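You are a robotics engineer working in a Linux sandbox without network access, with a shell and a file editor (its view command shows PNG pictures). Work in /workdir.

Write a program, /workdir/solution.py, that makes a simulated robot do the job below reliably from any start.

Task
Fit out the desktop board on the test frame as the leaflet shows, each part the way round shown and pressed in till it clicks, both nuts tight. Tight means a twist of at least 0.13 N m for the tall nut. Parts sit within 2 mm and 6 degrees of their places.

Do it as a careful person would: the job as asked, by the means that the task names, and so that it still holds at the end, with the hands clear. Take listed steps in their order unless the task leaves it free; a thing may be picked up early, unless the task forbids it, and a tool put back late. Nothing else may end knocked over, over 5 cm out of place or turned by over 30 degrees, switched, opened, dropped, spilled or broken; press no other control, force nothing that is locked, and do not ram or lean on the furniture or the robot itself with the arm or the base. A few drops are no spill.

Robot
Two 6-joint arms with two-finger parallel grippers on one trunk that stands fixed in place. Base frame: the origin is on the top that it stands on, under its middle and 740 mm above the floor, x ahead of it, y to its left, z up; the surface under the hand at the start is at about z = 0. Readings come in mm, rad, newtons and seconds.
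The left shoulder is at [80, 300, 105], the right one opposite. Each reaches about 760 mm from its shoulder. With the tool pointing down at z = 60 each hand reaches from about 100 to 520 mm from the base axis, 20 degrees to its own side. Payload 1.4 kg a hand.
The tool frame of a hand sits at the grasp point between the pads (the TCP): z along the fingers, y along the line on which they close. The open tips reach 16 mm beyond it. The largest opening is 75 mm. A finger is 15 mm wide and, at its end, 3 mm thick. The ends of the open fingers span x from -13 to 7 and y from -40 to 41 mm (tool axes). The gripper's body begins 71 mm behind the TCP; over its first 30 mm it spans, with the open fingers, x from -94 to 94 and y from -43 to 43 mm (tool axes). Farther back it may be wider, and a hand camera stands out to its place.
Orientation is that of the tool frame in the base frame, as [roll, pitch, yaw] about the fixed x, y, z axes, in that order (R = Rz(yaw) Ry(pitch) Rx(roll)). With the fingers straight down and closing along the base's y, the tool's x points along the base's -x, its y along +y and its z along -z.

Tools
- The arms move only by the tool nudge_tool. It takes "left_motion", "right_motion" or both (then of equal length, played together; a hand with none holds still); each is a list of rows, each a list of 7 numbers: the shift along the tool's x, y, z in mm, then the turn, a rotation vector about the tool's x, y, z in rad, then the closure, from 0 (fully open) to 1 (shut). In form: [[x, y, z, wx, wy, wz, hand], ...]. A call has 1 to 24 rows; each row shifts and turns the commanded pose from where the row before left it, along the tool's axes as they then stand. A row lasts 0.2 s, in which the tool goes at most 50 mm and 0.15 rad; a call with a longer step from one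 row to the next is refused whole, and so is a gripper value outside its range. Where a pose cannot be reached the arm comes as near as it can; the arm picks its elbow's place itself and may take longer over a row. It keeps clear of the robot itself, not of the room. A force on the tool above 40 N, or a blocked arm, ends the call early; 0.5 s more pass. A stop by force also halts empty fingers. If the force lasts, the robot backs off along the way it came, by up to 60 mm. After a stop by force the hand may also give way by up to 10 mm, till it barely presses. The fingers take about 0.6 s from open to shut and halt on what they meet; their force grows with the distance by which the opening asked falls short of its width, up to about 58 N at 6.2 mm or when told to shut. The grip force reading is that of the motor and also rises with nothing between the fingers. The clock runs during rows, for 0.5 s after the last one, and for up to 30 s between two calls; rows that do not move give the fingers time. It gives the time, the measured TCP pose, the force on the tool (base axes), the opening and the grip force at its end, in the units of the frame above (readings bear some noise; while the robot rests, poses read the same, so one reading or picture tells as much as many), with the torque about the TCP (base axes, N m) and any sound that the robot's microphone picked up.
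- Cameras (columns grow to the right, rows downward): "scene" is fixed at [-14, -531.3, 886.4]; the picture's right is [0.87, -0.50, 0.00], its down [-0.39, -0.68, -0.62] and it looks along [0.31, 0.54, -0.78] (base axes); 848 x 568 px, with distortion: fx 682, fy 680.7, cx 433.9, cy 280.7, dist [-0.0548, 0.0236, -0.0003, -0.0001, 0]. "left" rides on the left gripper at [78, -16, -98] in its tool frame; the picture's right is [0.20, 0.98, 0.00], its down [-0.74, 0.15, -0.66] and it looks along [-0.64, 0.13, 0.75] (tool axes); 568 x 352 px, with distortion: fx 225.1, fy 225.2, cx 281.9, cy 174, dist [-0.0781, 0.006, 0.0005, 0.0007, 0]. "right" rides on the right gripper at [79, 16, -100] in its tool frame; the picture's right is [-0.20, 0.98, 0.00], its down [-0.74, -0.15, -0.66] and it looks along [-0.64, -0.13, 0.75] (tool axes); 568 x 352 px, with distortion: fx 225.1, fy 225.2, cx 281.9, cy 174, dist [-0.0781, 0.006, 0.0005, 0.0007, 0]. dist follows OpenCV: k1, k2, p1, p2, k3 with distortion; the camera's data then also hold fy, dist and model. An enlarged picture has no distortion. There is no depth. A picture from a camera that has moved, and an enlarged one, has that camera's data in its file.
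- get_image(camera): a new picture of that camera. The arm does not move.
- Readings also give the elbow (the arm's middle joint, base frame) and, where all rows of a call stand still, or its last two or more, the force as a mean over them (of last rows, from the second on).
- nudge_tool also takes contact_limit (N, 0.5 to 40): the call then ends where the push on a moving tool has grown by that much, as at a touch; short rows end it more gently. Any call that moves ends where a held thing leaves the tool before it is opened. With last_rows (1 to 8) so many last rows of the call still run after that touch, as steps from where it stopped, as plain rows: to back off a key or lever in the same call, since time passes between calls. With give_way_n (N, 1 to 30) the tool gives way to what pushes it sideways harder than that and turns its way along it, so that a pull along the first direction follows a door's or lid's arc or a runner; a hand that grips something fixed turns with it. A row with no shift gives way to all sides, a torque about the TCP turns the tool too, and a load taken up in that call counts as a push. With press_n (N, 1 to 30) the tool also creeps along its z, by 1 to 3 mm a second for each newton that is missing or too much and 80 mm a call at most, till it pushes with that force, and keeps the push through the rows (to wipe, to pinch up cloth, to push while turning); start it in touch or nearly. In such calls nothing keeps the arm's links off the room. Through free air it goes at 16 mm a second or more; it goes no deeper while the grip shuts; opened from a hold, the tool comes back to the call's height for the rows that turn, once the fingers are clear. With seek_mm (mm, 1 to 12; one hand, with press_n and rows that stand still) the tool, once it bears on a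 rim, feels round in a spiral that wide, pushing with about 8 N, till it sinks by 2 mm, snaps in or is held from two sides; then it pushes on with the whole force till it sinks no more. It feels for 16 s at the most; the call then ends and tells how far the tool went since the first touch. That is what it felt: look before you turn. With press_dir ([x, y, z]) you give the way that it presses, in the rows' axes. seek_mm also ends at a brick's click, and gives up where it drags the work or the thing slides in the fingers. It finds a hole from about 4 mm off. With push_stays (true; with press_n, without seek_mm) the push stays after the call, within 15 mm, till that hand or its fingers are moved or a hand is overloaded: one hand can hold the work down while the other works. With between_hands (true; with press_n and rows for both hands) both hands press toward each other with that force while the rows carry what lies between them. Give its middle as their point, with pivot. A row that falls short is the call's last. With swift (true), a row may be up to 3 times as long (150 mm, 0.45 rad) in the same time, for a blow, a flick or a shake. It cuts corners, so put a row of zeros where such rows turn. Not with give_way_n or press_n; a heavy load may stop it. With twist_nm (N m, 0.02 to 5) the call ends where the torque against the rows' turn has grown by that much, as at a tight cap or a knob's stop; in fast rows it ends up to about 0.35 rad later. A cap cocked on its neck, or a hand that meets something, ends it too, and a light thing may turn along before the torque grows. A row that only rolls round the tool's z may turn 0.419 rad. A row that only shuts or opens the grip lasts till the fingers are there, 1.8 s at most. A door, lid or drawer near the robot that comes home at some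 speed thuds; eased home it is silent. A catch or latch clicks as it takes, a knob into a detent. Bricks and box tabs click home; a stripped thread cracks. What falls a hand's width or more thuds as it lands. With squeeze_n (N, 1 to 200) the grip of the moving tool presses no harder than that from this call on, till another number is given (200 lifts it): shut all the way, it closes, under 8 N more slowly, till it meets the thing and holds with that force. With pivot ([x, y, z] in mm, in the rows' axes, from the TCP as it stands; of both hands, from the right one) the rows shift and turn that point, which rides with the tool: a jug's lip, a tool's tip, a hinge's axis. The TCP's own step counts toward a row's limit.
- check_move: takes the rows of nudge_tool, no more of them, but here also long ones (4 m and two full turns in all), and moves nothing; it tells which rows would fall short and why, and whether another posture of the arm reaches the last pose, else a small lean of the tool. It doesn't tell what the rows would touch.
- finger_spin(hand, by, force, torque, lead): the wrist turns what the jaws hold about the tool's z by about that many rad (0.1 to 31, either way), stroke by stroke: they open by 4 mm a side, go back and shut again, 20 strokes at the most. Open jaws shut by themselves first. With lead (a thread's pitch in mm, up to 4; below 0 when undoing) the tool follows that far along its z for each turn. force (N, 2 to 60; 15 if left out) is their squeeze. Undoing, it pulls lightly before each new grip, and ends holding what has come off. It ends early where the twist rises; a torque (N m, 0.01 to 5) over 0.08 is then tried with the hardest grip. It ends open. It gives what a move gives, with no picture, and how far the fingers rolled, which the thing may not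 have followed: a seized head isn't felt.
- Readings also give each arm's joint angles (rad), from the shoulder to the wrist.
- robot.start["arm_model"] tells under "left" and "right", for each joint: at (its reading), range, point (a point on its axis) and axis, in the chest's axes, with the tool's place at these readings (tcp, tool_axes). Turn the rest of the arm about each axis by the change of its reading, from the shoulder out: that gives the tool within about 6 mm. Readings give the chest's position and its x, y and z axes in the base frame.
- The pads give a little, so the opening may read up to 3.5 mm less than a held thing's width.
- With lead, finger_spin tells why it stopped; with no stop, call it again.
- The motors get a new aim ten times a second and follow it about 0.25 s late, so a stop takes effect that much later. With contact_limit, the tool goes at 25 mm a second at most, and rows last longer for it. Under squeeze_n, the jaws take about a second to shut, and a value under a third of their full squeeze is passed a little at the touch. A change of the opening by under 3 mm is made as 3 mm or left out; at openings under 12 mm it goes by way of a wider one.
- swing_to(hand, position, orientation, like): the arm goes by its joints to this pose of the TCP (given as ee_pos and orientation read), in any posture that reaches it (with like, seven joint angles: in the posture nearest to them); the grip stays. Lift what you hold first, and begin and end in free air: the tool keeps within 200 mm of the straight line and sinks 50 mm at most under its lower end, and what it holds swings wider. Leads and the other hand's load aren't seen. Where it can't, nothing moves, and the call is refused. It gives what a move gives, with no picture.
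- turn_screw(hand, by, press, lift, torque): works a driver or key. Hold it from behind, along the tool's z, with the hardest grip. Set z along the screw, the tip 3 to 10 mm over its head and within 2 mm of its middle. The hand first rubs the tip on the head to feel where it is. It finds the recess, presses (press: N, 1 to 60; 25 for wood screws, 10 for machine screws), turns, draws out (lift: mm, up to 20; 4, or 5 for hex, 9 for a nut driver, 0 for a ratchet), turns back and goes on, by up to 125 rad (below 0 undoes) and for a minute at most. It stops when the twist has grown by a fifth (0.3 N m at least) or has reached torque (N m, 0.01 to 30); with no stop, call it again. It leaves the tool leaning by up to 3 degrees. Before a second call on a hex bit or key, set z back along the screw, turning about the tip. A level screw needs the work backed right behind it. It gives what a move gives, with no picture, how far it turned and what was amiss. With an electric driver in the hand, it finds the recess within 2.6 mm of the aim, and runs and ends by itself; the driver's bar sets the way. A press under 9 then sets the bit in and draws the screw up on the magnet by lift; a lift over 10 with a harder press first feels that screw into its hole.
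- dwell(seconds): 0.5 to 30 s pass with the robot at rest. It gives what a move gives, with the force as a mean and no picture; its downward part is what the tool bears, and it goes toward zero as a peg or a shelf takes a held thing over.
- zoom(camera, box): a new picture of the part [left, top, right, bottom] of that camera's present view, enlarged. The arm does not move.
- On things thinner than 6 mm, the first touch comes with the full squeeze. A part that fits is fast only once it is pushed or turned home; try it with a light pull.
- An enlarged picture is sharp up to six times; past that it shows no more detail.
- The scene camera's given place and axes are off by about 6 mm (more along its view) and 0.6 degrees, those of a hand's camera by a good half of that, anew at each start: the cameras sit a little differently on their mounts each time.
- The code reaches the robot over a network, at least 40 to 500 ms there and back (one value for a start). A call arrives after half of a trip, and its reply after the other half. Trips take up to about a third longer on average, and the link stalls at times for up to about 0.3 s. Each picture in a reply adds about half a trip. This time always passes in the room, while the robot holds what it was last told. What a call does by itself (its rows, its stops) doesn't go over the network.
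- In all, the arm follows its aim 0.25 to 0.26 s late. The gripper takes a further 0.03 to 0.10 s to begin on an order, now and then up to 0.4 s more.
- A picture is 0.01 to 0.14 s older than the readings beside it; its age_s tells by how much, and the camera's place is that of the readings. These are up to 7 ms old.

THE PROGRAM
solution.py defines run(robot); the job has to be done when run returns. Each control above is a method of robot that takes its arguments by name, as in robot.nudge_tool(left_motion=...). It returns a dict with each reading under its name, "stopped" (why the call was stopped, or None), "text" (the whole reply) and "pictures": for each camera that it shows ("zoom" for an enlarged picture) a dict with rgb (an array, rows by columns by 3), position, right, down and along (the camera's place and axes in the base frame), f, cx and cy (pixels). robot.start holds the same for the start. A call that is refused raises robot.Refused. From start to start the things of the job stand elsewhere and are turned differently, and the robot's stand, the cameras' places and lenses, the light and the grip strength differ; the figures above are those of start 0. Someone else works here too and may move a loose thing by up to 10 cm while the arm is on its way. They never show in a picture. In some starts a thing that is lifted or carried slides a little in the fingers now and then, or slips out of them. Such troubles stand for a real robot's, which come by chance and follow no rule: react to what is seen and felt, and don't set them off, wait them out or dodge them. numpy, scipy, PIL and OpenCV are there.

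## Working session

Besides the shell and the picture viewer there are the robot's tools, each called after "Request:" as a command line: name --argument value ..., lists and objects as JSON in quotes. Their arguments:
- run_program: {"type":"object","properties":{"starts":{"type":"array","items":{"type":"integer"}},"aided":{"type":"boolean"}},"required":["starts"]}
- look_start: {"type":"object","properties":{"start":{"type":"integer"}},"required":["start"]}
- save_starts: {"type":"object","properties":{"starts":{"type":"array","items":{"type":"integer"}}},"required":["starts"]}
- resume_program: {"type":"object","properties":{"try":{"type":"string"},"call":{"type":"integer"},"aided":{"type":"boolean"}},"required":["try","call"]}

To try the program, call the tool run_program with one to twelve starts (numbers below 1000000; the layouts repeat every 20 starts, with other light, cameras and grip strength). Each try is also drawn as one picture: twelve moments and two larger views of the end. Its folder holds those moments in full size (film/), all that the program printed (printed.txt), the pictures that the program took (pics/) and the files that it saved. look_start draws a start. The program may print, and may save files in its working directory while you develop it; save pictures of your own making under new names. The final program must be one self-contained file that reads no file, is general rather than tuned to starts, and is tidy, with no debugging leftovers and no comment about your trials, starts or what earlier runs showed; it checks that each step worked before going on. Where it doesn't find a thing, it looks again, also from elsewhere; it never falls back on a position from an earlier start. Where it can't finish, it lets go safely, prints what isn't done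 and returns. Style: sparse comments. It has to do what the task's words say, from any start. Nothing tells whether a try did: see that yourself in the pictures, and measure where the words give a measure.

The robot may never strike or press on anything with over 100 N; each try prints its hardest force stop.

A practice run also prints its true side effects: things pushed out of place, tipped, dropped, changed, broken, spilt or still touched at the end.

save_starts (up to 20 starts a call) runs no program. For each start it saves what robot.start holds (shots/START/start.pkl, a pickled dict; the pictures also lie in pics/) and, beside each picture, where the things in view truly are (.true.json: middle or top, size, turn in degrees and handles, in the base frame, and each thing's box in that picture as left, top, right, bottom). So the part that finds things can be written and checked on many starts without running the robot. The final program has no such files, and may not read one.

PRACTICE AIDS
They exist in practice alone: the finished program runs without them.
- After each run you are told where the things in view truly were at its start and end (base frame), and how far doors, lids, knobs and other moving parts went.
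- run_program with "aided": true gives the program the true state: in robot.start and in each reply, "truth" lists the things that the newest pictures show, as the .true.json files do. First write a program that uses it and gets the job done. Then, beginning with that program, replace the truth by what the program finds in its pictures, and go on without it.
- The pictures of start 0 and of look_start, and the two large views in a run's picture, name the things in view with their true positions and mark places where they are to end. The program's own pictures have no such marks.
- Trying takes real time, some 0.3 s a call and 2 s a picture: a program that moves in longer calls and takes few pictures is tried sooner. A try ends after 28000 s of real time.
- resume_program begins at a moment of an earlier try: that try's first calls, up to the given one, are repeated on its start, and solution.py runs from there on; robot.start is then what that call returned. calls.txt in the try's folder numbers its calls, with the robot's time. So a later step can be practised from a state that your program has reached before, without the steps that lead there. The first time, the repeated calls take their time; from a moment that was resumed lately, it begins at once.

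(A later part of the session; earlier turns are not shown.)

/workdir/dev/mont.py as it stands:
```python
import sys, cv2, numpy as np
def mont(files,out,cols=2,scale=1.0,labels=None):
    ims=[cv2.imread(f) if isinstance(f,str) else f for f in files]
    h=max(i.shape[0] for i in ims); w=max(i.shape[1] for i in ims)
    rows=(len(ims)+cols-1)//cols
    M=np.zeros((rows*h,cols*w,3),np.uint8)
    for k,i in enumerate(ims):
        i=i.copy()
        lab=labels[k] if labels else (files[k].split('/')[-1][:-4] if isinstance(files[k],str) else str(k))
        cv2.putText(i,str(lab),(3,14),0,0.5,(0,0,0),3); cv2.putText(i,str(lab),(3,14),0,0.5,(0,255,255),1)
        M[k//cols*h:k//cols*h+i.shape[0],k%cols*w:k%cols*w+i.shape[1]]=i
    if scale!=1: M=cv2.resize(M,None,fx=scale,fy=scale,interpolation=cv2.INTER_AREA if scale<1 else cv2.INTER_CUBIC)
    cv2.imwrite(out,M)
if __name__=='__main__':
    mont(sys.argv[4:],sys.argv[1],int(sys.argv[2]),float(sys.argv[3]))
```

```bash
cd /workdir; cat runs/003*/printed.txt | sed 's/left_//g' | cut -c1-330
```

```text
/workdir/runs/003_start0 True 3.13.15 (main, Aug  5 2026, 12:25:43) [GCC 15.3.0] 2
['Refused', 'start']
t: 0.9
ee_pos: [398.5, 298.0, 132.6]
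orientation: [-3.137, 0.007, -3.138]
force: [-4.4, -0.9, -2.3]
ft_torque: [0.01, -0.04, 0.01]
opening: 74.9
gripper_force: 0.1
joint angles: [0.002, 0.429, 0.0, 1.269, 1.435, 1.566, 0.007]
elbow: [190.0, 300.0, 344.9]
right_ee_pos: [398.5, -297.1, 130.9]
right_orientation: [3.136, 0.005, 3.138]
right_force: [1.3, 0.0, 0.3]
right_ft_torque: [0.0, -0.01, -0.03]
right_opening: 74.9
right_gripper_force: 0.0
right_joint angles: [0.005, 0.433, 0.0, 1.272, 1.433, 1.566, 0.009]
right_elbow: [191.0, -299.0, 344.9]
left joints allow a turn about the tool's z of: [2.094, -2.094]
chest position: [0.0, -0.1, 105.0]
chest axes: [[1.0, 0.0, 0.0], [0.0, 1.0, 0.0], [0.0, 0.0, 1.0]]
dict_keys(['stopped', 'text', 't', 'ee_pos', 'orientation', 'force', 'ft_torque', 'opening', 'gripper_force', 'joint angles', 'elbow', 'right_ee_pos', 'right_orientation', 'right_force', 'right_ft_torque', 'right_opening', 'right_gripper_force', 'right_joint angles', 'right_elbow', "left joints allow a turn about the tool's z of
0.7775788307189941
y-1 t 2.0 None [('ee_pos', [399.3, 296.8, 133.3]), ('orientation', [-3.137, 0.009, -3.14]), ('force', [-6.3, 1.1, -1.8]), ('opening', 74.9), ('gripper_force', 0.0), ('joint angles', [0.005, 0.431, 0.0, 1.264, 1.436, 1.566, 0.007])] []
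y-1 t 3.0 None [('ee_pos', [399.2, 296.3, 133.5]), ('orientation', [-3.136, 0.01, 3.142]), ('force', [-5.3, -0.1, -2.1]), ('opening', 74.9), ('gripper_force', 0.0), ('joint angles', [0.007, 0.431, 0.0, 1.262, 1.438, 1.566, 0.007])] []
y-1 t 4.0 None [('ee_pos', [399.0, 295.4, 133.6]), ('orientation', [-3.136, 0.009, 3.14]), ('force', [-6.3, 0.5, -2.7]), ('opening', 74.9), ('gripper_force', 0.1), ('joint angles', [0.009, 0.431, 0.0, 1.262, 1.438, 1.566, 0.009])] []
y-1 t 5.0 None [('ee_pos', [399.2, 293.4, 133.6]), ('orientation', [-3.136, 0.009, 3.14]), ('force', [-2.3, 0.2, -0.9]), ('opening', 74.9), ('gripper_force', 0.2), ('joint angles', [0.014, 0.433, 0.0, 1.262, 1.44, 1.566, 0.012])] []
y-1 t 6.1 None [('ee_pos', [399.2, 293.4, 133.6]), ('orientation', [-3.136, 0.009, 3.14]), ('force', [-2.5, 0.8, -1.0]), ('opening', 74.9), ('gripper_force', 0.0), ('joint angles', [0.014, 0.433, 0.0, 1.262, 1.44, 1.566, 0.012])] []
y-1 t 7.1 None [('ee_pos', [398.7, 292.7, 133.6]), ('orientation', [-3.137, 0.007, 3.14]), ('force', [0.0, 1.2, -0.6]), ('opening', 74.9), ('gripper_force', 0.2), ('joint angles', [0.017, 0.431, 0.0, 1.262, 1.44, 1.566, 0.016])] []
y+1 t 8.1 None [('ee_pos', [399.5, 293.3, 133.9]), ('orientation', [-3.137, 0.009, 3.142]), ('force', [-5.9, 0.7, -2.1]), ('opening', 74.9), ('gripper_force', 0.0), ('joint angles', [0.016, 0.433, 0.0, 1.258, 1.44, 1.566, 0.014])] []
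y+1 t 9.1 None [('ee_pos', [398.9, 293.8, 133.2]), ('orientation', [-3.137, 0.007, 3.142]), ('force', [1.3, -0.1, 2.4]), ('opening', 74.9), ('gripper_force', 0.1), ('joint angles', [0.014, 0.433, 0.0, 1.262, 1.44, 1.566, 0.014])] []
y+1 t 10.2 None [('ee_pos', [399.3, 294.3, 133.5]), ('orientation', [-3.136, 0.009, -3.14]), ('force', [-4.0, -0.4, -1.1]), ('opening', 74.9), ('gripper_force', 0.0), ('joint angles', [0.012, 0.435, 0.0, 1.26, 1.44, 1.566, 0.014])] []
y+1 t 11.2 None [('ee_pos', [399.0, 295.8, 133.5]), ('orientation', [-3.137, 0.007, -3.137]), ('force', [-1.6, 0.1, -2.0]), ('opening', 74.9), ('gripper_force', 0.0), ('joint angles', [0.007, 0.433, 0.0, 1.262, 1.44, 1.566, 0.012])] []
y+1 t 12.2 None [('ee_pos', [399.1, 296.8, 133.1]), ('orientation', [-3.137, 0.007, -3.137]), ('force', [1.2, -0.6, 0.7]), ('opening', 74.9), ('gripper_force', 0.1), ('joint angles', [0.005, 0.433, 0.0, 1.262, 1.44, 1.566, 0.012])] []
y+1 t 13.2 None [('ee_pos', [399.1, 296.8, 133.1]), ('orientation', [-3.137, 0.007, -3.137]), ('force', [-0.2, -0.5, 0.0]), ('opening', 74.9), ('gripper_force', 0.0), ('joint angles', [0.005, 0.433, 0.0, 1.262, 1.44, 1.566, 0.012])] []
y+1 t 14.3 None [('ee_pos', [399.0, 297.5, 133.1]), ('orientation', [-3.137, 0.007, -3.137]), ('force', [0.7, -1.7, 1.0]), ('opening', 74.9), ('gripper_force', 0.0), ('joint angles', [0.003, 0.433, 0.0, 1.262, 1.44, 1.566, 0.009])] []
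y+1 t 15.3 None [('ee_pos', [399.0, 299.5, 132.6]), ('orientation', [-3.136, 0.005, -3.135]), ('force', [-0.9, -1.0, -1.1]), ('opening', 74.9), ('gripper_force', 0.0), ('joint angles', [-0.002, 0.433, 0.0, 1.264, 1.438, 1.566, 0.005])] []
x+1 t 16.4 None [('ee_pos', [398.0, 299.4, 132.1]), ('orientation', [-3.136, 0.002, -3.135]), ('force', [4.7, -1.2, 1.8]), ('opening', 74.9), ('gripper_force', 0.1), ('joint angles', [-0.002, 0.433, 0.0, 1.267, 1.438, 1.566, 0.005])] []
x+1 t 17.4 None [('ee_pos', [396.8, 299.6, 131.9]), ('orientation', [-3.136, 0.002, -3.135]), ('force', [6.7, -1.3, 1.6]), ('opening', 74.9), ('gripper_force', 0.1), ('joint angles', [-0.002, 0.428, 0.0, 1.276, 1.436, 1.566, 0.005])] []
x+1 t 18.4 None [('ee_pos', [395.5, 299.5, 132.0]), ('orientation', [-3.136, 0.002, -3.135]), ('force', [4.4, 0.1, 2.0]), ('opening', 74.9), ('gripper_force', 0.1), ('joint angles', [-0.002, 0.424, 0.0, 1.281, 1.436, 1.566, 0.005])] []
x+1 t 19.4 None [('ee_pos', [394.4, 299.7, 132.4]), ('orientation', [-3.136, 0.0, -3.135]), ('force', [5.1, -0.2, 2.3]), ('opening', 74.9), ('gripper_force', 0.1), ('joint angles', [-0.002, 0.419, 0.0, 1.286, 1.436, 1.566, 0.005])] []
x+1 t 20.5 None [('ee_pos', [394.0, 299.5, 132.6]), ('orientation', [-3.136, 0.0, -3.136]), ('force', [5.9, 0.0, 1.5]), ('opening', 74.9), ('gripper_force', 0.0), ('joint angles', [-0.002, 0.417, 0.0, 1.288, 1.436, 1.566, 0.005])] []
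x+1 t 21.5 None [('ee_pos', [392.7, 299.5, 132.9]), ('orientation', [-3.136, 0.0, -3.136]), ('force', [7.4, 0.6, 2.2]), ('opening', 74.9), ('gripper_force', 0.0), ('joint angles', [-0.002, 0.412, 0.0, 1.295, 1.435, 1.566, 0.005])] []
x-1 t 22.5 None [('ee_pos', [392.9, 299.6, 133.0]), ('orientation', [-3.136, 0.002, -3.134]), ('force', [-2.8, -0.7, -1.5]), ('opening', 74.9), ('gripper_force', 0.1), ('joint angles', [-0.002, 0.412, 0.0, 1.295, 1.433, 1.566, 0.003])] []
x-1 t 23.5 None [('ee_pos', [393.5, 299.6, 133.4]), ('orientation', [-3.136, 0.004, -3.134]), ('force', [-3.8, -1.1, -1.8]), ('opening', 74.9), ('gripper_force', 0.0), ('joint angles', [-0.002, 0.412, 0.0, 1.293, 1.433, 1.566, 0.003])] []
x-1 t 24.6 None [('ee_pos', [395.1, 299.7, 133.4]), ('orientation', [-3.136, 0.007, -3.135]), ('force', [-5.2, -0.4, -2.7]), ('opening', 74.9), ('gripper_force', 0.0), ('joint angles', [-0.002, 0.415, 0.0, 1.286, 1.433, 1.566, 0.003])] []
x-1 t 25.6 None [('ee_pos', [396.0, 299.0, 133.5]), ('orientation', [-3.136, 0.009, -3.136]), ('force', [-4.8, -0.5, -2.9]), ('opening', 74.9), ('gripper_force', 0.1), ('joint angles', [0.0, 0.419, 0.0, 1.281, 1.435, 1.566, 0.005])] []
x-1 t 26.6 None [('ee_pos', [397.9, 299.3, 134.0]), ('orientation', [-3.136, 0.011, -3.136]), ('force', [-4.4, -0.4, -2.0]), ('opening', 74.9), ('gripper_force', 0.1), ('joint angles', [-0.002, 0.426, 0.0, 1.269, 1.436, 1.566, 0.003])] []
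x-1 t 27.6 None [('ee_pos', [398.7, 299.6, 134.0]), ('orientation', [-3.136, 0.009, -3.136]), ('force', [-6.3, -0.8, -2.6]), ('opening', 74.9), ('gripper_force', 0.0), ('joint angles', [-0.002, 0.429, 0.0, 1.262, 1.44, 1.566, 0.003])] []
x-1 t 28.7 None [('ee_pos', [399.0, 299.5, 133.5]), ('orientation', [-3.136, 0.009, -3.136]), ('force', [-4.8, 0.1, -2.6]), ('opening', 74.9), ('gripper_force', 0.0), ('joint angles', [-0.002, 0.431, 0.0, 1.262, 1.438, 1.566, 0.003])] []
x-1 t 29.7 None [('ee_pos', [400.9, 299.6, 133.6]), ('orientation', [-3.136, 0.009, -3.136]), ('force', [-4.6, -0.5, -1.3]), ('opening', 74.9), ('gripper_force', 0.1), ('joint angles', [-0.002, 0.438, 0.0, 1.251, 1.442, 1.566, 0.003])] []
z+1 t 30.7 None [('ee_pos', [400.6, 299.8, 132.9]), ('orientation', [-3.136, 0.007, -3.136]), ('force', [4.0, 0.2, 2.7]), ('opening', 74.9), ('gripper_force', 0.0), ('joint angles', [-0.002, 0.442, 0.0, 1.253, 1.442, 1.566, 0.003])] []
z+1 t 31.7 None [('ee_pos', [400.5, 299.8, 132.0]), ('orientation', [-3.136, 0.003, -3.137]), ('force', [2.2, -1.0, 2.0]), ('opening', 74.9), ('gripper_force', 0.2), ('joint angles', [-0.002, 0.442, 0.0, 1.257, 1.44, 1.566, 0.003])] []
z+1 t 32.7 None [('ee_pos', [399.8, 299.6, 129.9]), ('orientation', [-3.136, 0.002, -3.137]), ('force', [3.9, 0.0, 1.6]), ('opening', 74.9), ('gripper_force', 0.0), ('joint angles', [-0.002, 0.44, 0.0, 1.265, 1.433, 1.566, 0.003])] []
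z+1 t 33.8 None [('ee_pos', [400.3, 299.1, 128.8]), ('orientation', [-3.136, 0.002, -3.138]), ('force', [2.8, -0.5, 1.8]), ('opening', 74.9), ('gripper_force', 0.2), ('joint angles', [0.0, 0.442, 0.0, 1.269, 1.429, 1.566, 0.003])] []
z+1 t 34.8 None [('ee_pos', [400.8, 299.4, 128.5]), ('orientation', [-3.136, 0.003, -3.137]), ('force', [-1.5, -0.2, 0.7]), ('opening', 74.9), ('gripper_force', 0.2), ('joint angles', [-0.002, 0.442, 0.0, 1.269, 1.428, 1.566, 0.003])] []
z+1 t 35.8 None [('ee_pos', [400.1, 299.6, 127.6]), ('orientation', [-3.136, 0.002, -3.137]), ('force', [3.6, -0.6, 0.9]), ('opening', 74.9), ('gripper_force', 0.0), ('joint angles', [-0.002, 0.442, 0.0, 1.274, 1.424, 1.566, 0.003])] []
z-1 t 36.8 None [('ee_pos', [400.1, 299.6, 127.6]), ('orientation', [-3.136, 0.002, -3.137]), ('force', [3.8, -0.2, 1.6]), ('opening', 74.9), ('gripper_force', 0.1), ('joint angles', [-0.002, 0.442, 0.0, 1.274, 1.424, 1.566, 0.003])] []
z-1 t 37.9 None [('ee_pos', [400.5, 299.1, 127.9]), ('orientation', [-3.136, 0.003, -3.138]), ('force', [-2.2, 0.9, -1.6]), ('opening', 74.9), ('gripper_force', 0.0), ('joint angles', [0.0, 0.442, 0.0, 1.271, 1.426, 1.566, 0.003])] []
z-1 t 38.9 None [('ee_pos', [400.4, 299.2, 128.0]), ('orientation', [-3.136, 0.003, -3.138]), ('force', [-1.0, -0.2, -1.8]), ('opening', 74.9), ('gripper_force', 0.0), ('joint angles', [0.0, 0.44, 0.0, 1.271, 1.426, 1.566, 0.003])] []
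z-1 t 39.9 None [('ee_pos', [400.6, 299.5, 130.1]), ('orientation', [-3.136, 0.005, -3.138]), ('force', [-2.7, -0.6, -2.2]), ('opening', 74.9), ('gripper_force', 0.0), ('joint angles', [0.0, 0.442, 0.0, 1.264, 1.431, 1.566, 0.003])] []
z-1 t 41.0 None [('ee_pos', [401.2, 299.2, 131.8]), ('orientation', [-3.136, 0.007, -3.138]), ('force', [-3.5, 0.1, -2.1]), ('opening', 74.9), ('gripper_force', 0.1), ('joint angles', [0.0, 0.442, 0.0, 1.257, 1.436, 1.566, 0.003])] []
z-1 t 42.0 None [('ee_pos', [400.8, 299.6, 132.0]), ('orientation', [-3.137, 0.005, -3.136]), ('force', [-0.6, -0.1, -0.8]), ('opening', 74.9), ('gripper_force', 0.0), ('joint angles', [-0.002, 0.442, 0.0, 1.257, 1.438, 1.566, 0.003])] []
z-1 t 43.0 None [('ee_pos', [401.0, 299.6, 134.0]), ('orientation', [-3.136, 0.009, -3.136]), ('force', [-4.1, -0.9, -1.8]), ('opening', 74.9), ('gripper_force', 0.1), ('joint angles', [-0.002, 0.442, 0.0, 1.248, 1.445, 1.566, 0.003])] []
z-1 t 44.0 None [('ee_pos', [401.2, 298.7, 134.9]), ('orientation', [-3.136, 0.009, -3.138]), ('force', [-4.9, 0.2, -2.6]), ('opening', 74.9), ('gripper_force', 0.1), ('joint angles', [0.0, 0.442, 0.0, 1.243, 1.449, 1.566, 0.003])] []
dwell t 46.8 None [('ee_pos', [401.3, 298.7, 134.9]), ('orientation', [-3.136, 0.01, -3.138]), ('force', [-4.5, -0.3, -1.4]), ('opening', 74.9), ('gripper_force', 0.0), ('joint angles', [0.0, 0.442, 0.0, 1.241, 1.449, 1.566, 0.003])] []
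t: 46.8
ee_pos: [401.3, 298.7, 134.9]
orientation: [-3.136, 0.01, -3.138]
force: [-4.5, -0.3, -1.4]
mean force: [-4.03, -0.1, -1.68]
ft_torque: [0.01, -0.08, 0.02]
opening: 74.9
gripper_force: 0.0
joint angles: [0.0, 0.442, 0.0, 1.241, 1.449, 1.566, 0.003]
elbow: [193.0, 300.1, 344.0]
right_ee_pos: [398.5, -297.1, 130.9]
right_orientation: [3.136, 0.005, 3.138]
right_force: [0.5, -0.6, 1.0]
right_mean force: [0.04, 0.08, 0.19]
right_ft_torque: [0.04, -0.02, 0.03]
right_opening: 74.9
right_gripper_force: 0.0
right_joint angles: [0.005, 0.433, 0.0, 1.272, 1.433, 1.566, 0.009]
right_elbow: [191.0, -299.0, 344.9]
chest position: [0.0, -0.1, 105.0]
chest axes: [[1.0, 0.0, 0.0], [0.0, 1.0, 0.0], [0.0, 0.0, 1.0]]
37.99149990081787
{'stopped': None, 'text': 'left hand would fall short: row 1 (row 1: joint 4 at its end (1 is at the shoulder); short by 166.0 mm and 0.0 rad; no clear posture reaches the last pose from here; it does with the tool turned by [0.0, -0.524, 0.0] rad about the base axes)', 'left hand would fall short': 'row 1 (row 1: joint 4 at its
shut t 48.6 None [('ee_pos', [400.7, 298.7, 134.6]), ('orientation', [-3.136, 0.007, -3.138]), ('force', [0.5, 0.0, 1.3]), ('opening', 0.0), ('gripper_force', 41.5), ('joint angles', [0.0, 0.442, 0.0, 1.244, 1.449, 1.566, 0.003])] []
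t: 48.6
ee_pos: [400.7, 298.7, 134.6]
orientation: [-3.136, 0.007, -3.138]
force: [0.5, 0.0, 1.3]
mean force: [0.36, -0.02, 0.21]
ft_torque: [-0.02, 0.0, 0.0]
opening: 0.0
gripper_force: 41.5
joint angles: [0.0, 0.442, 0.0, 1.244, 1.449, 1.566, 0.003]
elbow: [193.0, 300.1, 344.0]
right_ee_pos: [398.5, -297.0, 130.9]
right_orientation: [3.136, 0.005, 3.138]
right_force: [-0.2, -0.2, 0.4]
right_mean force: [-0.13, -0.21, 0.16]
right_ft_torque: [0.0, 0.0, 0.01]
right_opening: 74.9
right_gripper_force: 0.1
right_joint angles: [0.005, 0.433, 0.0, 1.272, 1.433, 1.566, 0.009]
right_elbow: [191.0, -299.0, 344.9]
left joints allow a turn about the tool's z of: [2.094, -2.094]
chest position: [0.0, -0.1, 105.0]
chest axes: [[1.0, 0.0, 0.0], [0.0, 1.0, 0.0], [0.0, 0.0, 1.0]]
taken
dict_keys(['stopped', 'text', 'taken', 'pictures'])
5.91 times; it has an f, cx and cy of its own
40.30711793899536
swing t 51.0 None [('ee_pos', [299.3, 199.6, 199.8]), ('orientation', [3.135, 0.49, 3.131]), ('force', [2.2, -1.6, 2.9]), ('opening', 0.0), ('gripper_force', 41.4), ('joint angles', [0.468, -0.264, 0.0, 1.777, 1.185, 1.785, 0.41])] []
t: 51.0
ee_pos: [299.3, 199.6, 199.8]
orientation: [3.135, 0.49, 3.131]
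force: [2.2, -1.6, 2.9]
ft_torque: [0.01, 0.04, -0.03]
opening: 0.0
gripper_force: 41.4
joint angles: [0.468, -0.264, 0.0, 1.777, 1.185, 1.785, 0.41]
elbow: [16.1, 321.9, 359.8]
right_ee_pos: [398.4, -297.0, 130.9]
right_orientation: [3.136, 0.005, 3.138]
right_force: [0.9, -0.4, 0.1]
right_ft_torque: [0.02, -0.01, 0.03]
right_opening: 74.9
right_gripper_force: 0.1
right_joint angles: [0.005, 0.433, 0.0, 1.272, 1.433, 1.566, 0.009]
right_elbow: [191.0, -299.0, 344.9]
chest position: [0.0, -0.1, 105.0]
chest axes: [[1.0, 0.0001, 0.0], [-0.0001, 1.0, 0.0], [0.0, 0.0, 1.0]]
41.22631239891052
```

```bash
cd /workdir; cat > dev/k0.py <<'EOF'
import pickle, numpy as np
from scipy.spatial.transform import Rotation as Rot
np.set_printoptions(precision=3,suppress=True)
for st in (0,4,5):
  s=pickle.load(open(f'shots/{st}/start.pkl','rb'))
  print(s['chest position'],s['left_ee_pos'],s['right_ee_pos'])
  for h in ('left','right'):
    m=s['arm_model'][h]
    T=np.eye(4); print(h)
    for i in range(7):
        a=np.array(m['axis'][i]); p=np.array(m['point'][i])
        if not a.any(): continue
        a=a/np.linalg.norm(a)
        if st==0: print(i,T[:3,:3]@p+T[:3,3],T[:3,:3]@a)
        R=Rot.from_rotvec(-a*m['at'][i]).as_matrix()
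        E=np.eye(4);E[:3,:3]=R;E[:3,3]=p-R@p
        T=T@E
    print('tcp',T[:3,:3]@np.array(m['tcp'])+T[:3,3]); 
    if st==0: print(T[:3,:3]@np.array(m['tool_axes']).T)
for st in range(20):
  s=pickle.load(open(f'shots/{st}/start.pkl','rb'))
  p=s['pictures']
  print(st,s['left_ee_pos'],s['right_ee_pos'],'scene',p['scene']['position'],p['scene']['f'],p['scene']['rgb'].shape,'L',p['left']['f'],p['left']['rgb'].shape,p['left']['dist'][:2],'R',p['right']['f'])
EOF
python3 dev/k0.py
```

```text
[0.0, -0.1, 105.0] [398.8, 297.4, 122.7] [398.5, -297.2, 130.9]
left
0 [ 60.  300.  -40.9] [ 0.  0. -1.]
1 [ 80.    299.994   0.   ] [-0.  1.  0.]
3 [ 80.018 300.    264.008] [-0.  1.  0.]
4 [ 19.932 299.95  508.92 ] [-0.  1.  0.]
5 [-19.568 299.93  582.935] [-1. -0.  0.]
6 [ 19.926 264.646 582.945] [-0.  1. -0.]
tcp [ 63.946 133.583 582.969]
[[ 1. -0.  0.]
 [ 0. -0. -1.]
 [-0.  1.  0.]]
right
0 [  60.  -300.   -40.9] [0. 0. 1.]
1 [  80.    -299.994    0.   ] [-0.  1.  0.]
3 [  80.002 -300.025  264.077] [-0.  1.  0.]
4 [  20.068 -300.034  509.073] [-0.  1.  0.]
5 [ -19.384 -300.029  583.059] [1. 0. 0.]
6 [  20.082 -264.714  583.071] [-0.  1.  0.]
tcp [  64.096 -133.716  583.09 ]
[[ 1.  0. -0.]
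 [ 0.  0.  1.]
 [ 0. -1.  0.]]
[-0.0, 0.1, 105.0] [397.2, 296.9, 131.9] [399.7, -297.9, 131.2]
left
tcp [ 64.027 133.719 583.019]
right
tcp [  63.898 -133.667  583.035]
[-0.0, 0.0, 105.0] [398.9, 297.5, 132.1] [398.7, -297.7, 131.3]
left
tcp [ 64.117 133.681 583.131]
right
tcp [  63.993 -133.636  582.945]
0 [398.8, 297.4, 122.7] [398.5, -297.2, 130.9] scene [ -14.  -531.3  886.4] 682.0 (568, 848, 3) L 225.1 (352, 568, 3) [-0.078  0.006] R 225.1
1 [398.4, 297.3, 135.1] [399.6, -297.4, 130.7] scene [-142.1 -530.6  841.9] 553.1 (568, 848, 3) L 225.1 (352, 568, 3) [-0.078  0.006] R 225.1
2 [398.4, 297.0, 132.1] [398.8, -297.2, 130.9] scene [ -84.2 -540.6  901.7] 509.5 (568, 848, 3) L 225.1 (352, 568, 3) [-0.078  0.006] R 225.1
3 [398.6, 297.9, 131.8] [398.8, -298.1, 130.9] scene [-190.  -410.8  797.2] 629.8 (568, 848, 3) L 225.1 (352, 568, 3) [-0.078  0.006] R 225.1
4 [397.2, 296.9, 131.9] [399.7, -297.9, 131.2] scene [ -78.8  840.  1057.3] 731.7 (568, 848, 3) L 225.1 (352, 568, 3) [-0.078  0.006] R 225.1
5 [398.9, 297.5, 132.1] [398.7, -297.7, 131.3] scene [  -6.7 -166.1 1001.8] 701.8 (568, 848, 3) L 225.1 (352, 568, 3) [-0.078  0.006] R 225.1
6 [398.4, 297.6, 132.8] [399.3, -297.4, 131.1] scene [ -10.  -593.4  921.3] 530.5 (568, 848, 3) L 225.1 (352, 568, 3) [-0.078  0.006] R 225.1
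7 [397.9, 296.7, 131.9] [398.9, -296.8, 130.9] scene [  20.4 -643.7  873.7] 605.7 (568, 848, 3) L 225.1 (352, 568, 3) [-0.078  0.006] R 225.1
8 [398.6, 297.2, 136.1] [399.2, -297.5, 130.9] scene [-107.9 -691.3 1161. ] 731.7 (568, 848, 3) L 225.1 (352, 568, 3) [-0.078  0.006] R 225.1
9 [397.0, 297.6, 132.4] [399.4, -297.8, 130.5] scene [ -58.8 -538.3  950.4] 693.6 (568, 848, 3) L 225.1 (352, 568, 3) [-0.078  0.006] R 225.1
10 [399.1, 296.9, 132.0] [397.9, -297.6, 131.0] scene [ -19.9 -588.   800.6] 638.4 (568, 848, 3) L 225.1 (352, 568, 3) [-0.078  0.006] R 225.1
11 [398.6, 297.3, 134.0] [397.3, -297.6, 131.6] scene [-155.3 -692.3 1231.1] 731.7 (568, 848, 3) L 225.1 (352, 568, 3) [-0.078  0.006] R 225.1
12 [399.7, 296.8, 119.5] [399.3, -297.4, 131.4] scene [-333.  -571.4 1144. ] 731.7 (568, 848, 3) L 225.1 (352, 568, 3) [-0.078  0.006] R 225.1
13 [399.2, 296.8, 120.5] [397.3, -297.5, 131.3] scene [ -52.7 -506.6  880.6] 555.3 (568, 848, 3) L 225.1 (352, 568, 3) [-0.078  0.006] R 225.1
14 [399.0, 297.0, 125.4] [399.0, -297.6, 130.9] scene [-298.4 -583.1 1155.6] 731.7 (568, 848, 3) L 225.1 (352, 568, 3) [-0.078  0.006] R 225.1
15 [399.9, 297.0, 113.6] [397.4, -297.3, 131.4] scene [-316.2 -518.1  667.9] 713.8 (568, 848, 3) L 225.1 (352, 568, 3) [-0.078  0.006] R 225.1
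16 [399.1, 297.3, 125.7] [398.4, -297.5, 131.0] scene [-641.4  988.9 1215.7] 731.7 (568, 848, 3) L 225.1 (352, 568, 3) [-0.078  0.006] R 225.1
17 [399.9, 297.1, 118.8] [399.4, -297.0, 131.0] scene [ -50.2 -493.1  921.8] 551.8 (568, 848, 3) L 225.1 (352, 568, 3) [-0.078  0.006] R 225.1
18 [398.9, 296.7, 119.9] [398.5, -297.5, 131.4] scene [ -78.2 -544.7  824.4] 606.7 (568, 848, 3) L 225.1 (352, 568, 3) [-0.078  0.006] R 225.1
19 [398.5, 297.0, 132.0] [399.3, -297.5, 130.7] scene [ -54.7 -551.7  754.2] 617.2 (568, 848, 3) L 225.1 (352, 568, 3) [-0.078  0.006] R 225.1
```

```bash
cd /workdir
cat > dev/base.py <<'EOF'
import numpy as np, cv2, pickle
from scipy.spatial.transform import Rotation as Rot
np.set_printoptions(precision=2,suppress=True,linewidth=160)
def rx(a): c,s=np.cos(a),np.sin(a); return np.array([[1,0,0],[0,c,-s],[0,s,c]])
def ry(a): c,s=np.cos(a),np.sin(a); return np.array([[c,0,s],[0,1,0],[-s,0,c]])
def rz(a): c,s=np.cos(a),np.sin(a); return np.array([[c,-s,0],[s,c,0],[0,0,1]])
def pose(R=None,p=(0,0,0)):
    T=np.eye(4)
    if R is not None: T[:3,:3]=R
    T[:3,3]=p; return T
def inv(T): return pose(T[:3,:3].T,-T[:3,:3].T@T[:3,3])
def rvec(R): return cv2.Rodrigues(np.ascontiguousarray(R[:3,:3]))[0].ravel()
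def rmat(v): return cv2.Rodrigues(np.array(v,float))[0]
def unit(v): v=np.array(v,float); return v/np.linalg.norm(v)
def app(T,P): return np.asarray(P,float)@T[:3,:3].T+T[:3,3]
SIDE={'left':-1,'right':1}
LO=np.array([-2.58,-1.535,0.035,-1.535,0.035,-2.059]); HI=np.array([3.019,2.059,3.054,1.535,3.106,2.059])
FORE=np.hypot(60,245); BEND=np.arctan2(60,245)
def fk(h,q):
    s=SIDE[h]; R=rz(s*q[0]); p=np.array([60,-300.*s,105])+R@[20,0,0]
    p=p+R@ry(q[1])@[0,0,264]+R@ry(q[1]+q[2])@[-60,0,245]
    R=R@ry(q[1]+q[2]+q[3]); p=p+R@[0,0,74]
    R=R@rx(s*(q[4]-np.pi/2))@rz(s*q[5])
    return pose(R,p+R@[44,0,166.35])
def ik(h,T,margin=0.03):
    s=SIDE[h]; R=T[:3,:3]; w=T[:3,3]-R@[44,0,166.35]-[60,-300.*s,105]
    a=np.arctan2(w[1],w[0]); M=rz(-a)@R
    pitch=np.arctan2(M[0,2],M[2,2])%(2*np.pi)
    M=ry(-pitch)@M; b=np.arctan2(-M[1,2],M[2,2]); c=np.arctan2(-M[0,1],M[0,0])
    r=np.hypot(w[0],w[1])-20-74*np.sin(pitch); z=w[2]-74*np.cos(pitch)
    k=(r*r+z*z-264**2-FORE**2)/(2*264*FORE)
    if abs(k)>1: return None
    e=np.arccos(k); q2=np.arctan2(r,z)-np.arctan2(FORE*np.sin(e),264+FORE*np.cos(e))
    q=np.array([s*a,q2,e+BEND,pitch-q2-e-BEND,s*b+np.pi/2,s*c])
    if (q<LO+margin).any() or (q>HI-margin).any(): return None
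    return q
def camT(p): 
    R=np.column_stack([p['right'],p['down'],p['along']]); u,_,v=np.linalg.svd(R); return pose(u@v,p['position'])
class Bot:
    def __init__(s,robot):
        s.r=robot; s.log=[]; s.last=robot.start; s.grip={h:0. for h in SIDE}
        s.mount={}
        for h in SIDE:
            s.grip[h]=float(np.clip(1-s.last[h+'_opening']/75,0,1))
            if h in robot.start['pictures']: s.mount[h]=inv(s.T(h))@camT(robot.start['pictures'][h])
    def q(s,h): return np.delete(np.array(s.last[h+'_joint angles'],float),2)
    def T(s,h): return pose(Rot.from_euler('xyz',s.last[h+'_orientation']).as_matrix(),s.last[h+'_ee_pos'])
    def rows(s,h,path):
        out=[];A=s.T(h)
        for B in path:
            D=inv(A)@B; out.append([*map(float,D[:3,3]),*map(float,rvec(D)),s.grip[h]]); A=B
        return out
    def play(s,h,rows,**k):
        for i in range(0,len(rows),24):
            s.last=s.r.nudge_tool(**{h+'_motion':rows[i:i+24]},**k)
            if s.last['stopped']: print('stopped',s.last['stopped']); break
        return s.last
    def goq(s,h,q):
        q0=s.q(h); n=1
        while True:
            P=[fk(h,q0+(q-q0)*i/n) for i in range(1,n+1)]
            r=s.rows(h,P); a=np.array(r)
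            if np.linalg.norm(a[:,:3],axis=1).max()<40 and np.linalg.norm(a[:,3:6],axis=1).max()<0.14: break
            n+=1
        return s.play(h,r)
    def go(s,h,T):
        q=ik(h,T)
        if q is None: print('no ik',h,T[:3,3]); return None
        return s.goq(h,q)
    def line(s,h,T,step=20,**k):
        A=s.T(h); w=rvec(inv(A)@T); n=int(max(np.linalg.norm(T[:3,3]-A[:3,3])/step,np.linalg.norm(w)/0.12))+1
        return s.play(h,s.rows(h,[pose(A[:3,:3]@rmat(w*i/n),A[:3,3]+(T[:3,3]-A[:3,3])*i/n) for i in range(1,n+1)]),**k)
    def jaw(s,h,g,**k):
        s.grip[h]=g; return s.play(h,[[0,0,0,0,0,0,g]],**k)
    def pic(s,cam,box=None,tag=''):
        r=s.r.zoom(camera=cam,box=[int(round(b)) for b in box]) if box is not None else s.r.get_image(camera=cam)
        p=dict(r['pictures']['zoom' if box is not None else cam]); p['cam']=cam; p['tag']=tag
        p['q']={h:s.q(h) for h in SIDE}; p['T']={h:s.T(h) for h in SIDE}; p['open']={h:s.last[h+'_opening'] for h in SIDE}
        p['force']={h:s.last[h+'_force'] for h in SIDE};p['torque']={h:s.last[h+'_ft_torque'] for h in SIDE}
        p['truth']=r.get('truth')
        d=dict(p); d['rgb']=cv2.imencode('.png',p['rgb'])[1]; s.log.append(d)
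        return p
    def zoom(s,cam,uv,z,tag=''):
        W,H=(848,568) if cam=='scene' else (568,352)
        w,h=W/z/2,H/z/2; u=np.clip(uv[0],w,W-w); v=np.clip(uv[1],h,H-h)
        return s.pic(cam,[u-w,v-h,u+w,v+h],tag)
    def zoomat(s,cam,P,z,tag=''):
        p=s.r.start['pictures'][cam]
        C=camT(p) if cam=='scene' else s.T(cam)@s.mount[cam]
        c=app(inv(C),P); uv=cv2.projectPoints(c[None],np.zeros(3),np.zeros(3),np.array([[p['f'],0,p['cx']],[0,p['fy'],p['cy']],[0,0,1]]),np.array(p['dist'],float))[0].ravel()
        return s.zoom(cam,uv,z,tag)
    def save(s): pickle.dump(s.log,open('log.pkl','wb'))
def load(run):
    import glob
    L=pickle.load(open(glob.glob(f'/workdir/runs/{run:03d}_*/log.pkl')[0],'rb'))
    for p in L: p['rgb']=cv2.imdecode(p['rgb'],1)
    return L
def down(yaw=0,tilt=0,lean=0): return rz(yaw)@ry(np.pi-tilt)@rx(lean)
EOF
python3 - <<'EOF'
import sys; sys.path.insert(0,'/workdir/dev')
from base import *
import json
s=pickle.load(open('/workdir/shots/0/start.pkl','rb'))
class R: start=s
b=Bot(R)
for h in SIDE:
    print(fk(h,b.q(h))-b.T(h), ik(h,b.T(h))-b.q(h)); print(b.mount[h])
for st in (1,5):
  s=pickle.load(open(f'/workdir/shots/{st}/start.pkl','rb')); R.start=s; b=Bot(R); np.set_printoptions(precision=4); print(b.mount)
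for c in ('scene','left','right'):
  for t in json.load(open(f'/workdir/shots/1/pics/000_{c}.true.json'))['things']:
    if 'frame' in t['name'] or 'board' in t['name']: print(t)
EOF
```

```text
[[ 0.   -0.    0.   -0.08]
 [-0.    0.    0.   -0.2 ]
 [-0.    0.   -0.    0.18]
 [ 0.    0.    0.    0.  ]] [-0.  0. -0.  0. -0. -0.]
[[  0.2   -0.74  -0.64  77.34]
 [  0.98   0.15   0.13 -15.42]
 [ -0.    -0.66   0.76 -97.5 ]
 [  0.     0.     0.     1.  ]]
[[-0.    0.   -0.   -0.05]
 [ 0.    0.   -0.    0.09]
 [ 0.   -0.   -0.   -0.09]
 [ 0.    0.    0.    0.  ]] [-0. -0.  0. -0. -0. -0.]
[[ -0.2   -0.74  -0.64  78.86]
 [  0.98  -0.15  -0.13  15.97]
 [  0.    -0.66   0.76 -99.61]
 [  0.     0.     0.     1.  ]]
{'left': array([[  0.2018,  -0.7393,  -0.6424,  77.8994],
       [  0.9794,   0.1529,   0.1316, -17.0176],
       [  0.001 ,  -0.6557,   0.755 , -98.8519],
       [  0.    ,   0.    ,   0.    ,   1.    ]]), 'right': array([[ -0.2034,  -0.738 ,  -0.6434,  79.5938],
       [  0.9791,  -0.1529,  -0.1341,  16.2078],
       [  0.0006,  -0.6573,   0.7537, -99.4705],
       [  0.    ,   0.    ,   0.    ,   1.    ]])}
{'left': array([[  0.203 ,  -0.7392,  -0.6422,  79.5617],
       [  0.9792,   0.1521,   0.1344, -15.7654],
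       [ -0.0017,  -0.6561,   0.7546, -98.8124],
       [  0.    ,   0.    ,   0.    ,   1.    ]]), 'right': array([[ -0.2035,  -0.7384,  -0.643 ,  78.3717],
       [  0.9791,  -0.1536,  -0.1334,  16.2344],
       [ -0.0003,  -0.6567,   0.7542, -99.4039],
       [  0.    ,   0.    ,   0.    ,   1.    ]])}
{'name': 'test frame', 'centre': [355.0, -100.0, 29.0], 'size': [236.0, 200.0, 42.0], 'yaw': -90.0, 'tilt': 0, 'foot_top_z': [8.0, 50.0], 'box': [432, 219, 528, 330]}
{'name': 'green work board', 'centre': [345.0, -100.0, 11.0], 'size': [760.0, 280.0, 22.0], 'yaw': -90.0, 'tilt': 0, 'foot_top_z': [0.0, 22.0], 'box': [342, 150, 714, 492]}
{'name': 'test frame', 'centre': [355.0, -100.0, 29.0], 'size': [236.0, 200.0, 42.0], 'yaw': -90.0, 'tilt': 0, 'foot_top_z': [8.0, 50.0], 'box': [-18, 37, 27, 115]}
{'name': 'green work board', 'centre': [345.0, -100.0, 11.0], 'size': [760.0, 280.0, 22.0], 'yaw': -90.0, 'tilt': 0, 'foot_top_z': [0.0, 22.0], 'box': [-20, -33, 272, 156]}
{'name': 'test frame', 'centre': [355.0, -100.0, 29.0], 'size': [236.0, 200.0, 42.0], 'yaw': -90.0, 'tilt': 0, 'foot_top_z': [8.0, 50.0], 'box': [358, -31, 585, 135]}
{'name': 'green work board', 'centre': [345.0, -100.0, 11.0], 'size': [760.0, 280.0, 22.0], 'yaw': -90.0, 'tilt': 0, 'foot_top_z': [0.0, 22.0], 'box': [16, -10, 586, 187]}
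```

```bash
cd /workdir; cat > solution.py <<'EOF'
import sys,time; sys.path.insert(0,'/workdir/dev')
from base import *
def lookpose(b,h,P,R,d,off=(0,-0.35)):
    C=R@b.mount[h][:3,:3]; ray=unit([off[0],off[1],1])
    c=np.array(P)-C@ray*d
    return pose(R,c-R@b.mount[h][:3,3])
def run(robot):
    b=Bot(robot); B=np.array([355,0,22.]); t=time.time()
    rng=np.random.default_rng(0)
    for h in ('left','right'):
        s=SIDE[h]; q0=b.q(h); n=0
        b.line(h,pose(down(0,0.3),[400,-300*s,170]))
        L=[]
        while len(L)<14:
            R=rz(s*rng.uniform(0.2,1.2))@ry(np.pi-rng.uniform(-0.5,0.7))@rx(rng.uniform(-.4,.4))@rz(rng.uniform(-1.3,1.3))
            T=lookpose(b,h,B+[rng.uniform(-30,30),rng.uniform(-30,30),0],R,rng.uniform(200,300))
            q=ik(h,T,0.1)
            if q is None or T[2,3]<95 or T[0,3]>450 or (T@b.mount[h])[2,3]<110 or T[1,3]*s>80: continue
            L.append((q[5],T))
        L.sort(key=lambda a:a[0])
        for k,(_,T) in enumerate(L):
            b.go(h,T); b.pic(h,tag=f'{h}{k}'); b.zoomat(h,B,2,tag=f'{h}{k}')
        b.go(h,pose(down(0,0.3),[330,-380*s,200]))
        print(h,time.time()-t)
    for P in ([355,0,22],): b.zoomat('scene',P,2.5,'sc')
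    for dx in (-45,45):
        for dy in (-50,50): b.zoomat('scene',B+[dx,dy,0],6,'sc')
    b.save(); print(time.time()-t)
EOF
python3 - <<'EOF'
import sys; sys.path.insert(0,'/workdir/dev')
from base import *
for h in SIDE: print(ik(h,pose(down(0,0.3),[400,-300*SIDE[h],170])),ik(h,pose(down(0,0.3),[330,-380*SIDE[h],200])))
EOF
```

```text
[-0.    0.16  1.46  1.22  1.57  0.  ] [-0.3  -0.03  1.54  1.34  1.48 -0.28]
[ 0.    0.16  1.46  1.22  1.57 -0.  ] [-0.3  -0.03  1.54  1.34  1.48 -0.28]
```

Request:
run_program --starts '[0]'

```text
start 0: the program ran to its end; ended at 91 s after 93 calls; force stops 0; side effects: none; picture: runs/004_start0/film.png
truly, at the start (base frame, mm): desktop processor middle [260.0, 175.0, 18.0], turned -90.0 degrees; finned cooler middle [437.0, 224.0, 25.0], turned -105.0 degrees; tall nut middle [234.0, 278.0, 15.0], turned 146.0 degrees; tall nut middle [206.0, 213.0, 14.0], turned 144.0 degrees; cooler fan middle [417.0, 329.0, 16.0], turned 103.0 degrees; red memory stick middle [370.0, 250.0, 24.0], turned -90.0 degrees; red memory stick middle [320.0, 250.0, 24.0], turned -90.0 degrees; graphics card middle [298.0, -214.0, 18.0], turned -90.0 degrees; red test card middle [413.0, -250.0, 36.0], turned -90.0 degrees; power module middle [439.0, -353.0, 14.0], turned -85.0 degrees; beeper middle [387.0, -282.0, 14.0], turned -78.0 degrees; yellow boot stick middle [285.0, -315.0, 32.0], turned -90.0 degrees; rumpled work t-shirt middle [592.0, -207.0, 44.0], its own corners (two of the hem, then the upper outer ends) [[498.0, -215.0, 3.0], [602.0, -189.0, 2.0], [511.0, -336.0, 12.0], [523.0, -148.0, 1.0]], the middle of its top edge [702.0, -239.0, 5.0], 12% lying open; desktop leaflet middle [625.0, 147.0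, 133.0], turned -89.0 degrees; folded work t-shirt middle [394.0, -589.0, 29.0], turned -89.0 degrees; folded work t-shirt middle [411.0, -584.0, 9.0], turned -91.0 degrees
truly, at the end (base frame, mm): desktop processor middle [260.0, 175.0, 18.0], turned -90.0 degrees; finned cooler middle [437.0, 224.0, 25.0], turned -105.0 degrees; tall nut middle [234.0, 278.0, 15.0], turned 146.0 degrees; tall nut middle [206.0, 213.0, 14.0], turned 144.0 degrees; cooler fan middle [417.0, 329.0, 16.0], turned 103.0 degrees; red memory stick middle [370.0, 250.0, 24.0], turned -90.0 degrees; red memory stick middle [320.0, 250.0, 24.0], turned -90.0 degrees; graphics card middle [298.0, -214.0, 18.0], turned -90.0 degrees; red test card middle [413.0, -250.0, 36.0], turned -90.0 degrees; power module middle [439.0, -353.0, 14.0], turned -85.0 degrees; beeper middle [387.0, -282.0, 14.0], turned -78.0 degrees; yellow boot stick middle [285.0, -315.0, 32.0], turned -90.0 degrees; folded work t-shirt middle [394.0, -589.0, 29.0], turned -89.0 degrees; folded work t-shirt middle [411.0, -584.0, 9.0], turned -91.0 degrees; rumpled work t-shirt middle [592.0, -207.0, 44.0], its own corners (two of the hem, then the upper outer ends) [[498.0, -215.0, 3.0], [602.0, -189.0, 2.0], [511.0, -336.0, 12.0], [523.0, -148.0, 1.0]], the middle of its top edge [702.0, -239.0, 5.0], 12% lying open; desktop leaflet middle [625.0, 147.0, 133.0], turned -89.0 degrees
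left 47.958720207214355
right 88.6946873664856
93.14385056495667
```

```bash
cd /workdir; python3 - <<'EOF'
import sys; sys.path.insert(0,'dev')
from base import *; from mont import mont
L=load(4)
mont([L[i]['rgb'][...,::-1] for i in (0,1,9,14,15,21,30,31,41)],'/tmp/a.png',3)
EOF
```

```text
(no output)
```

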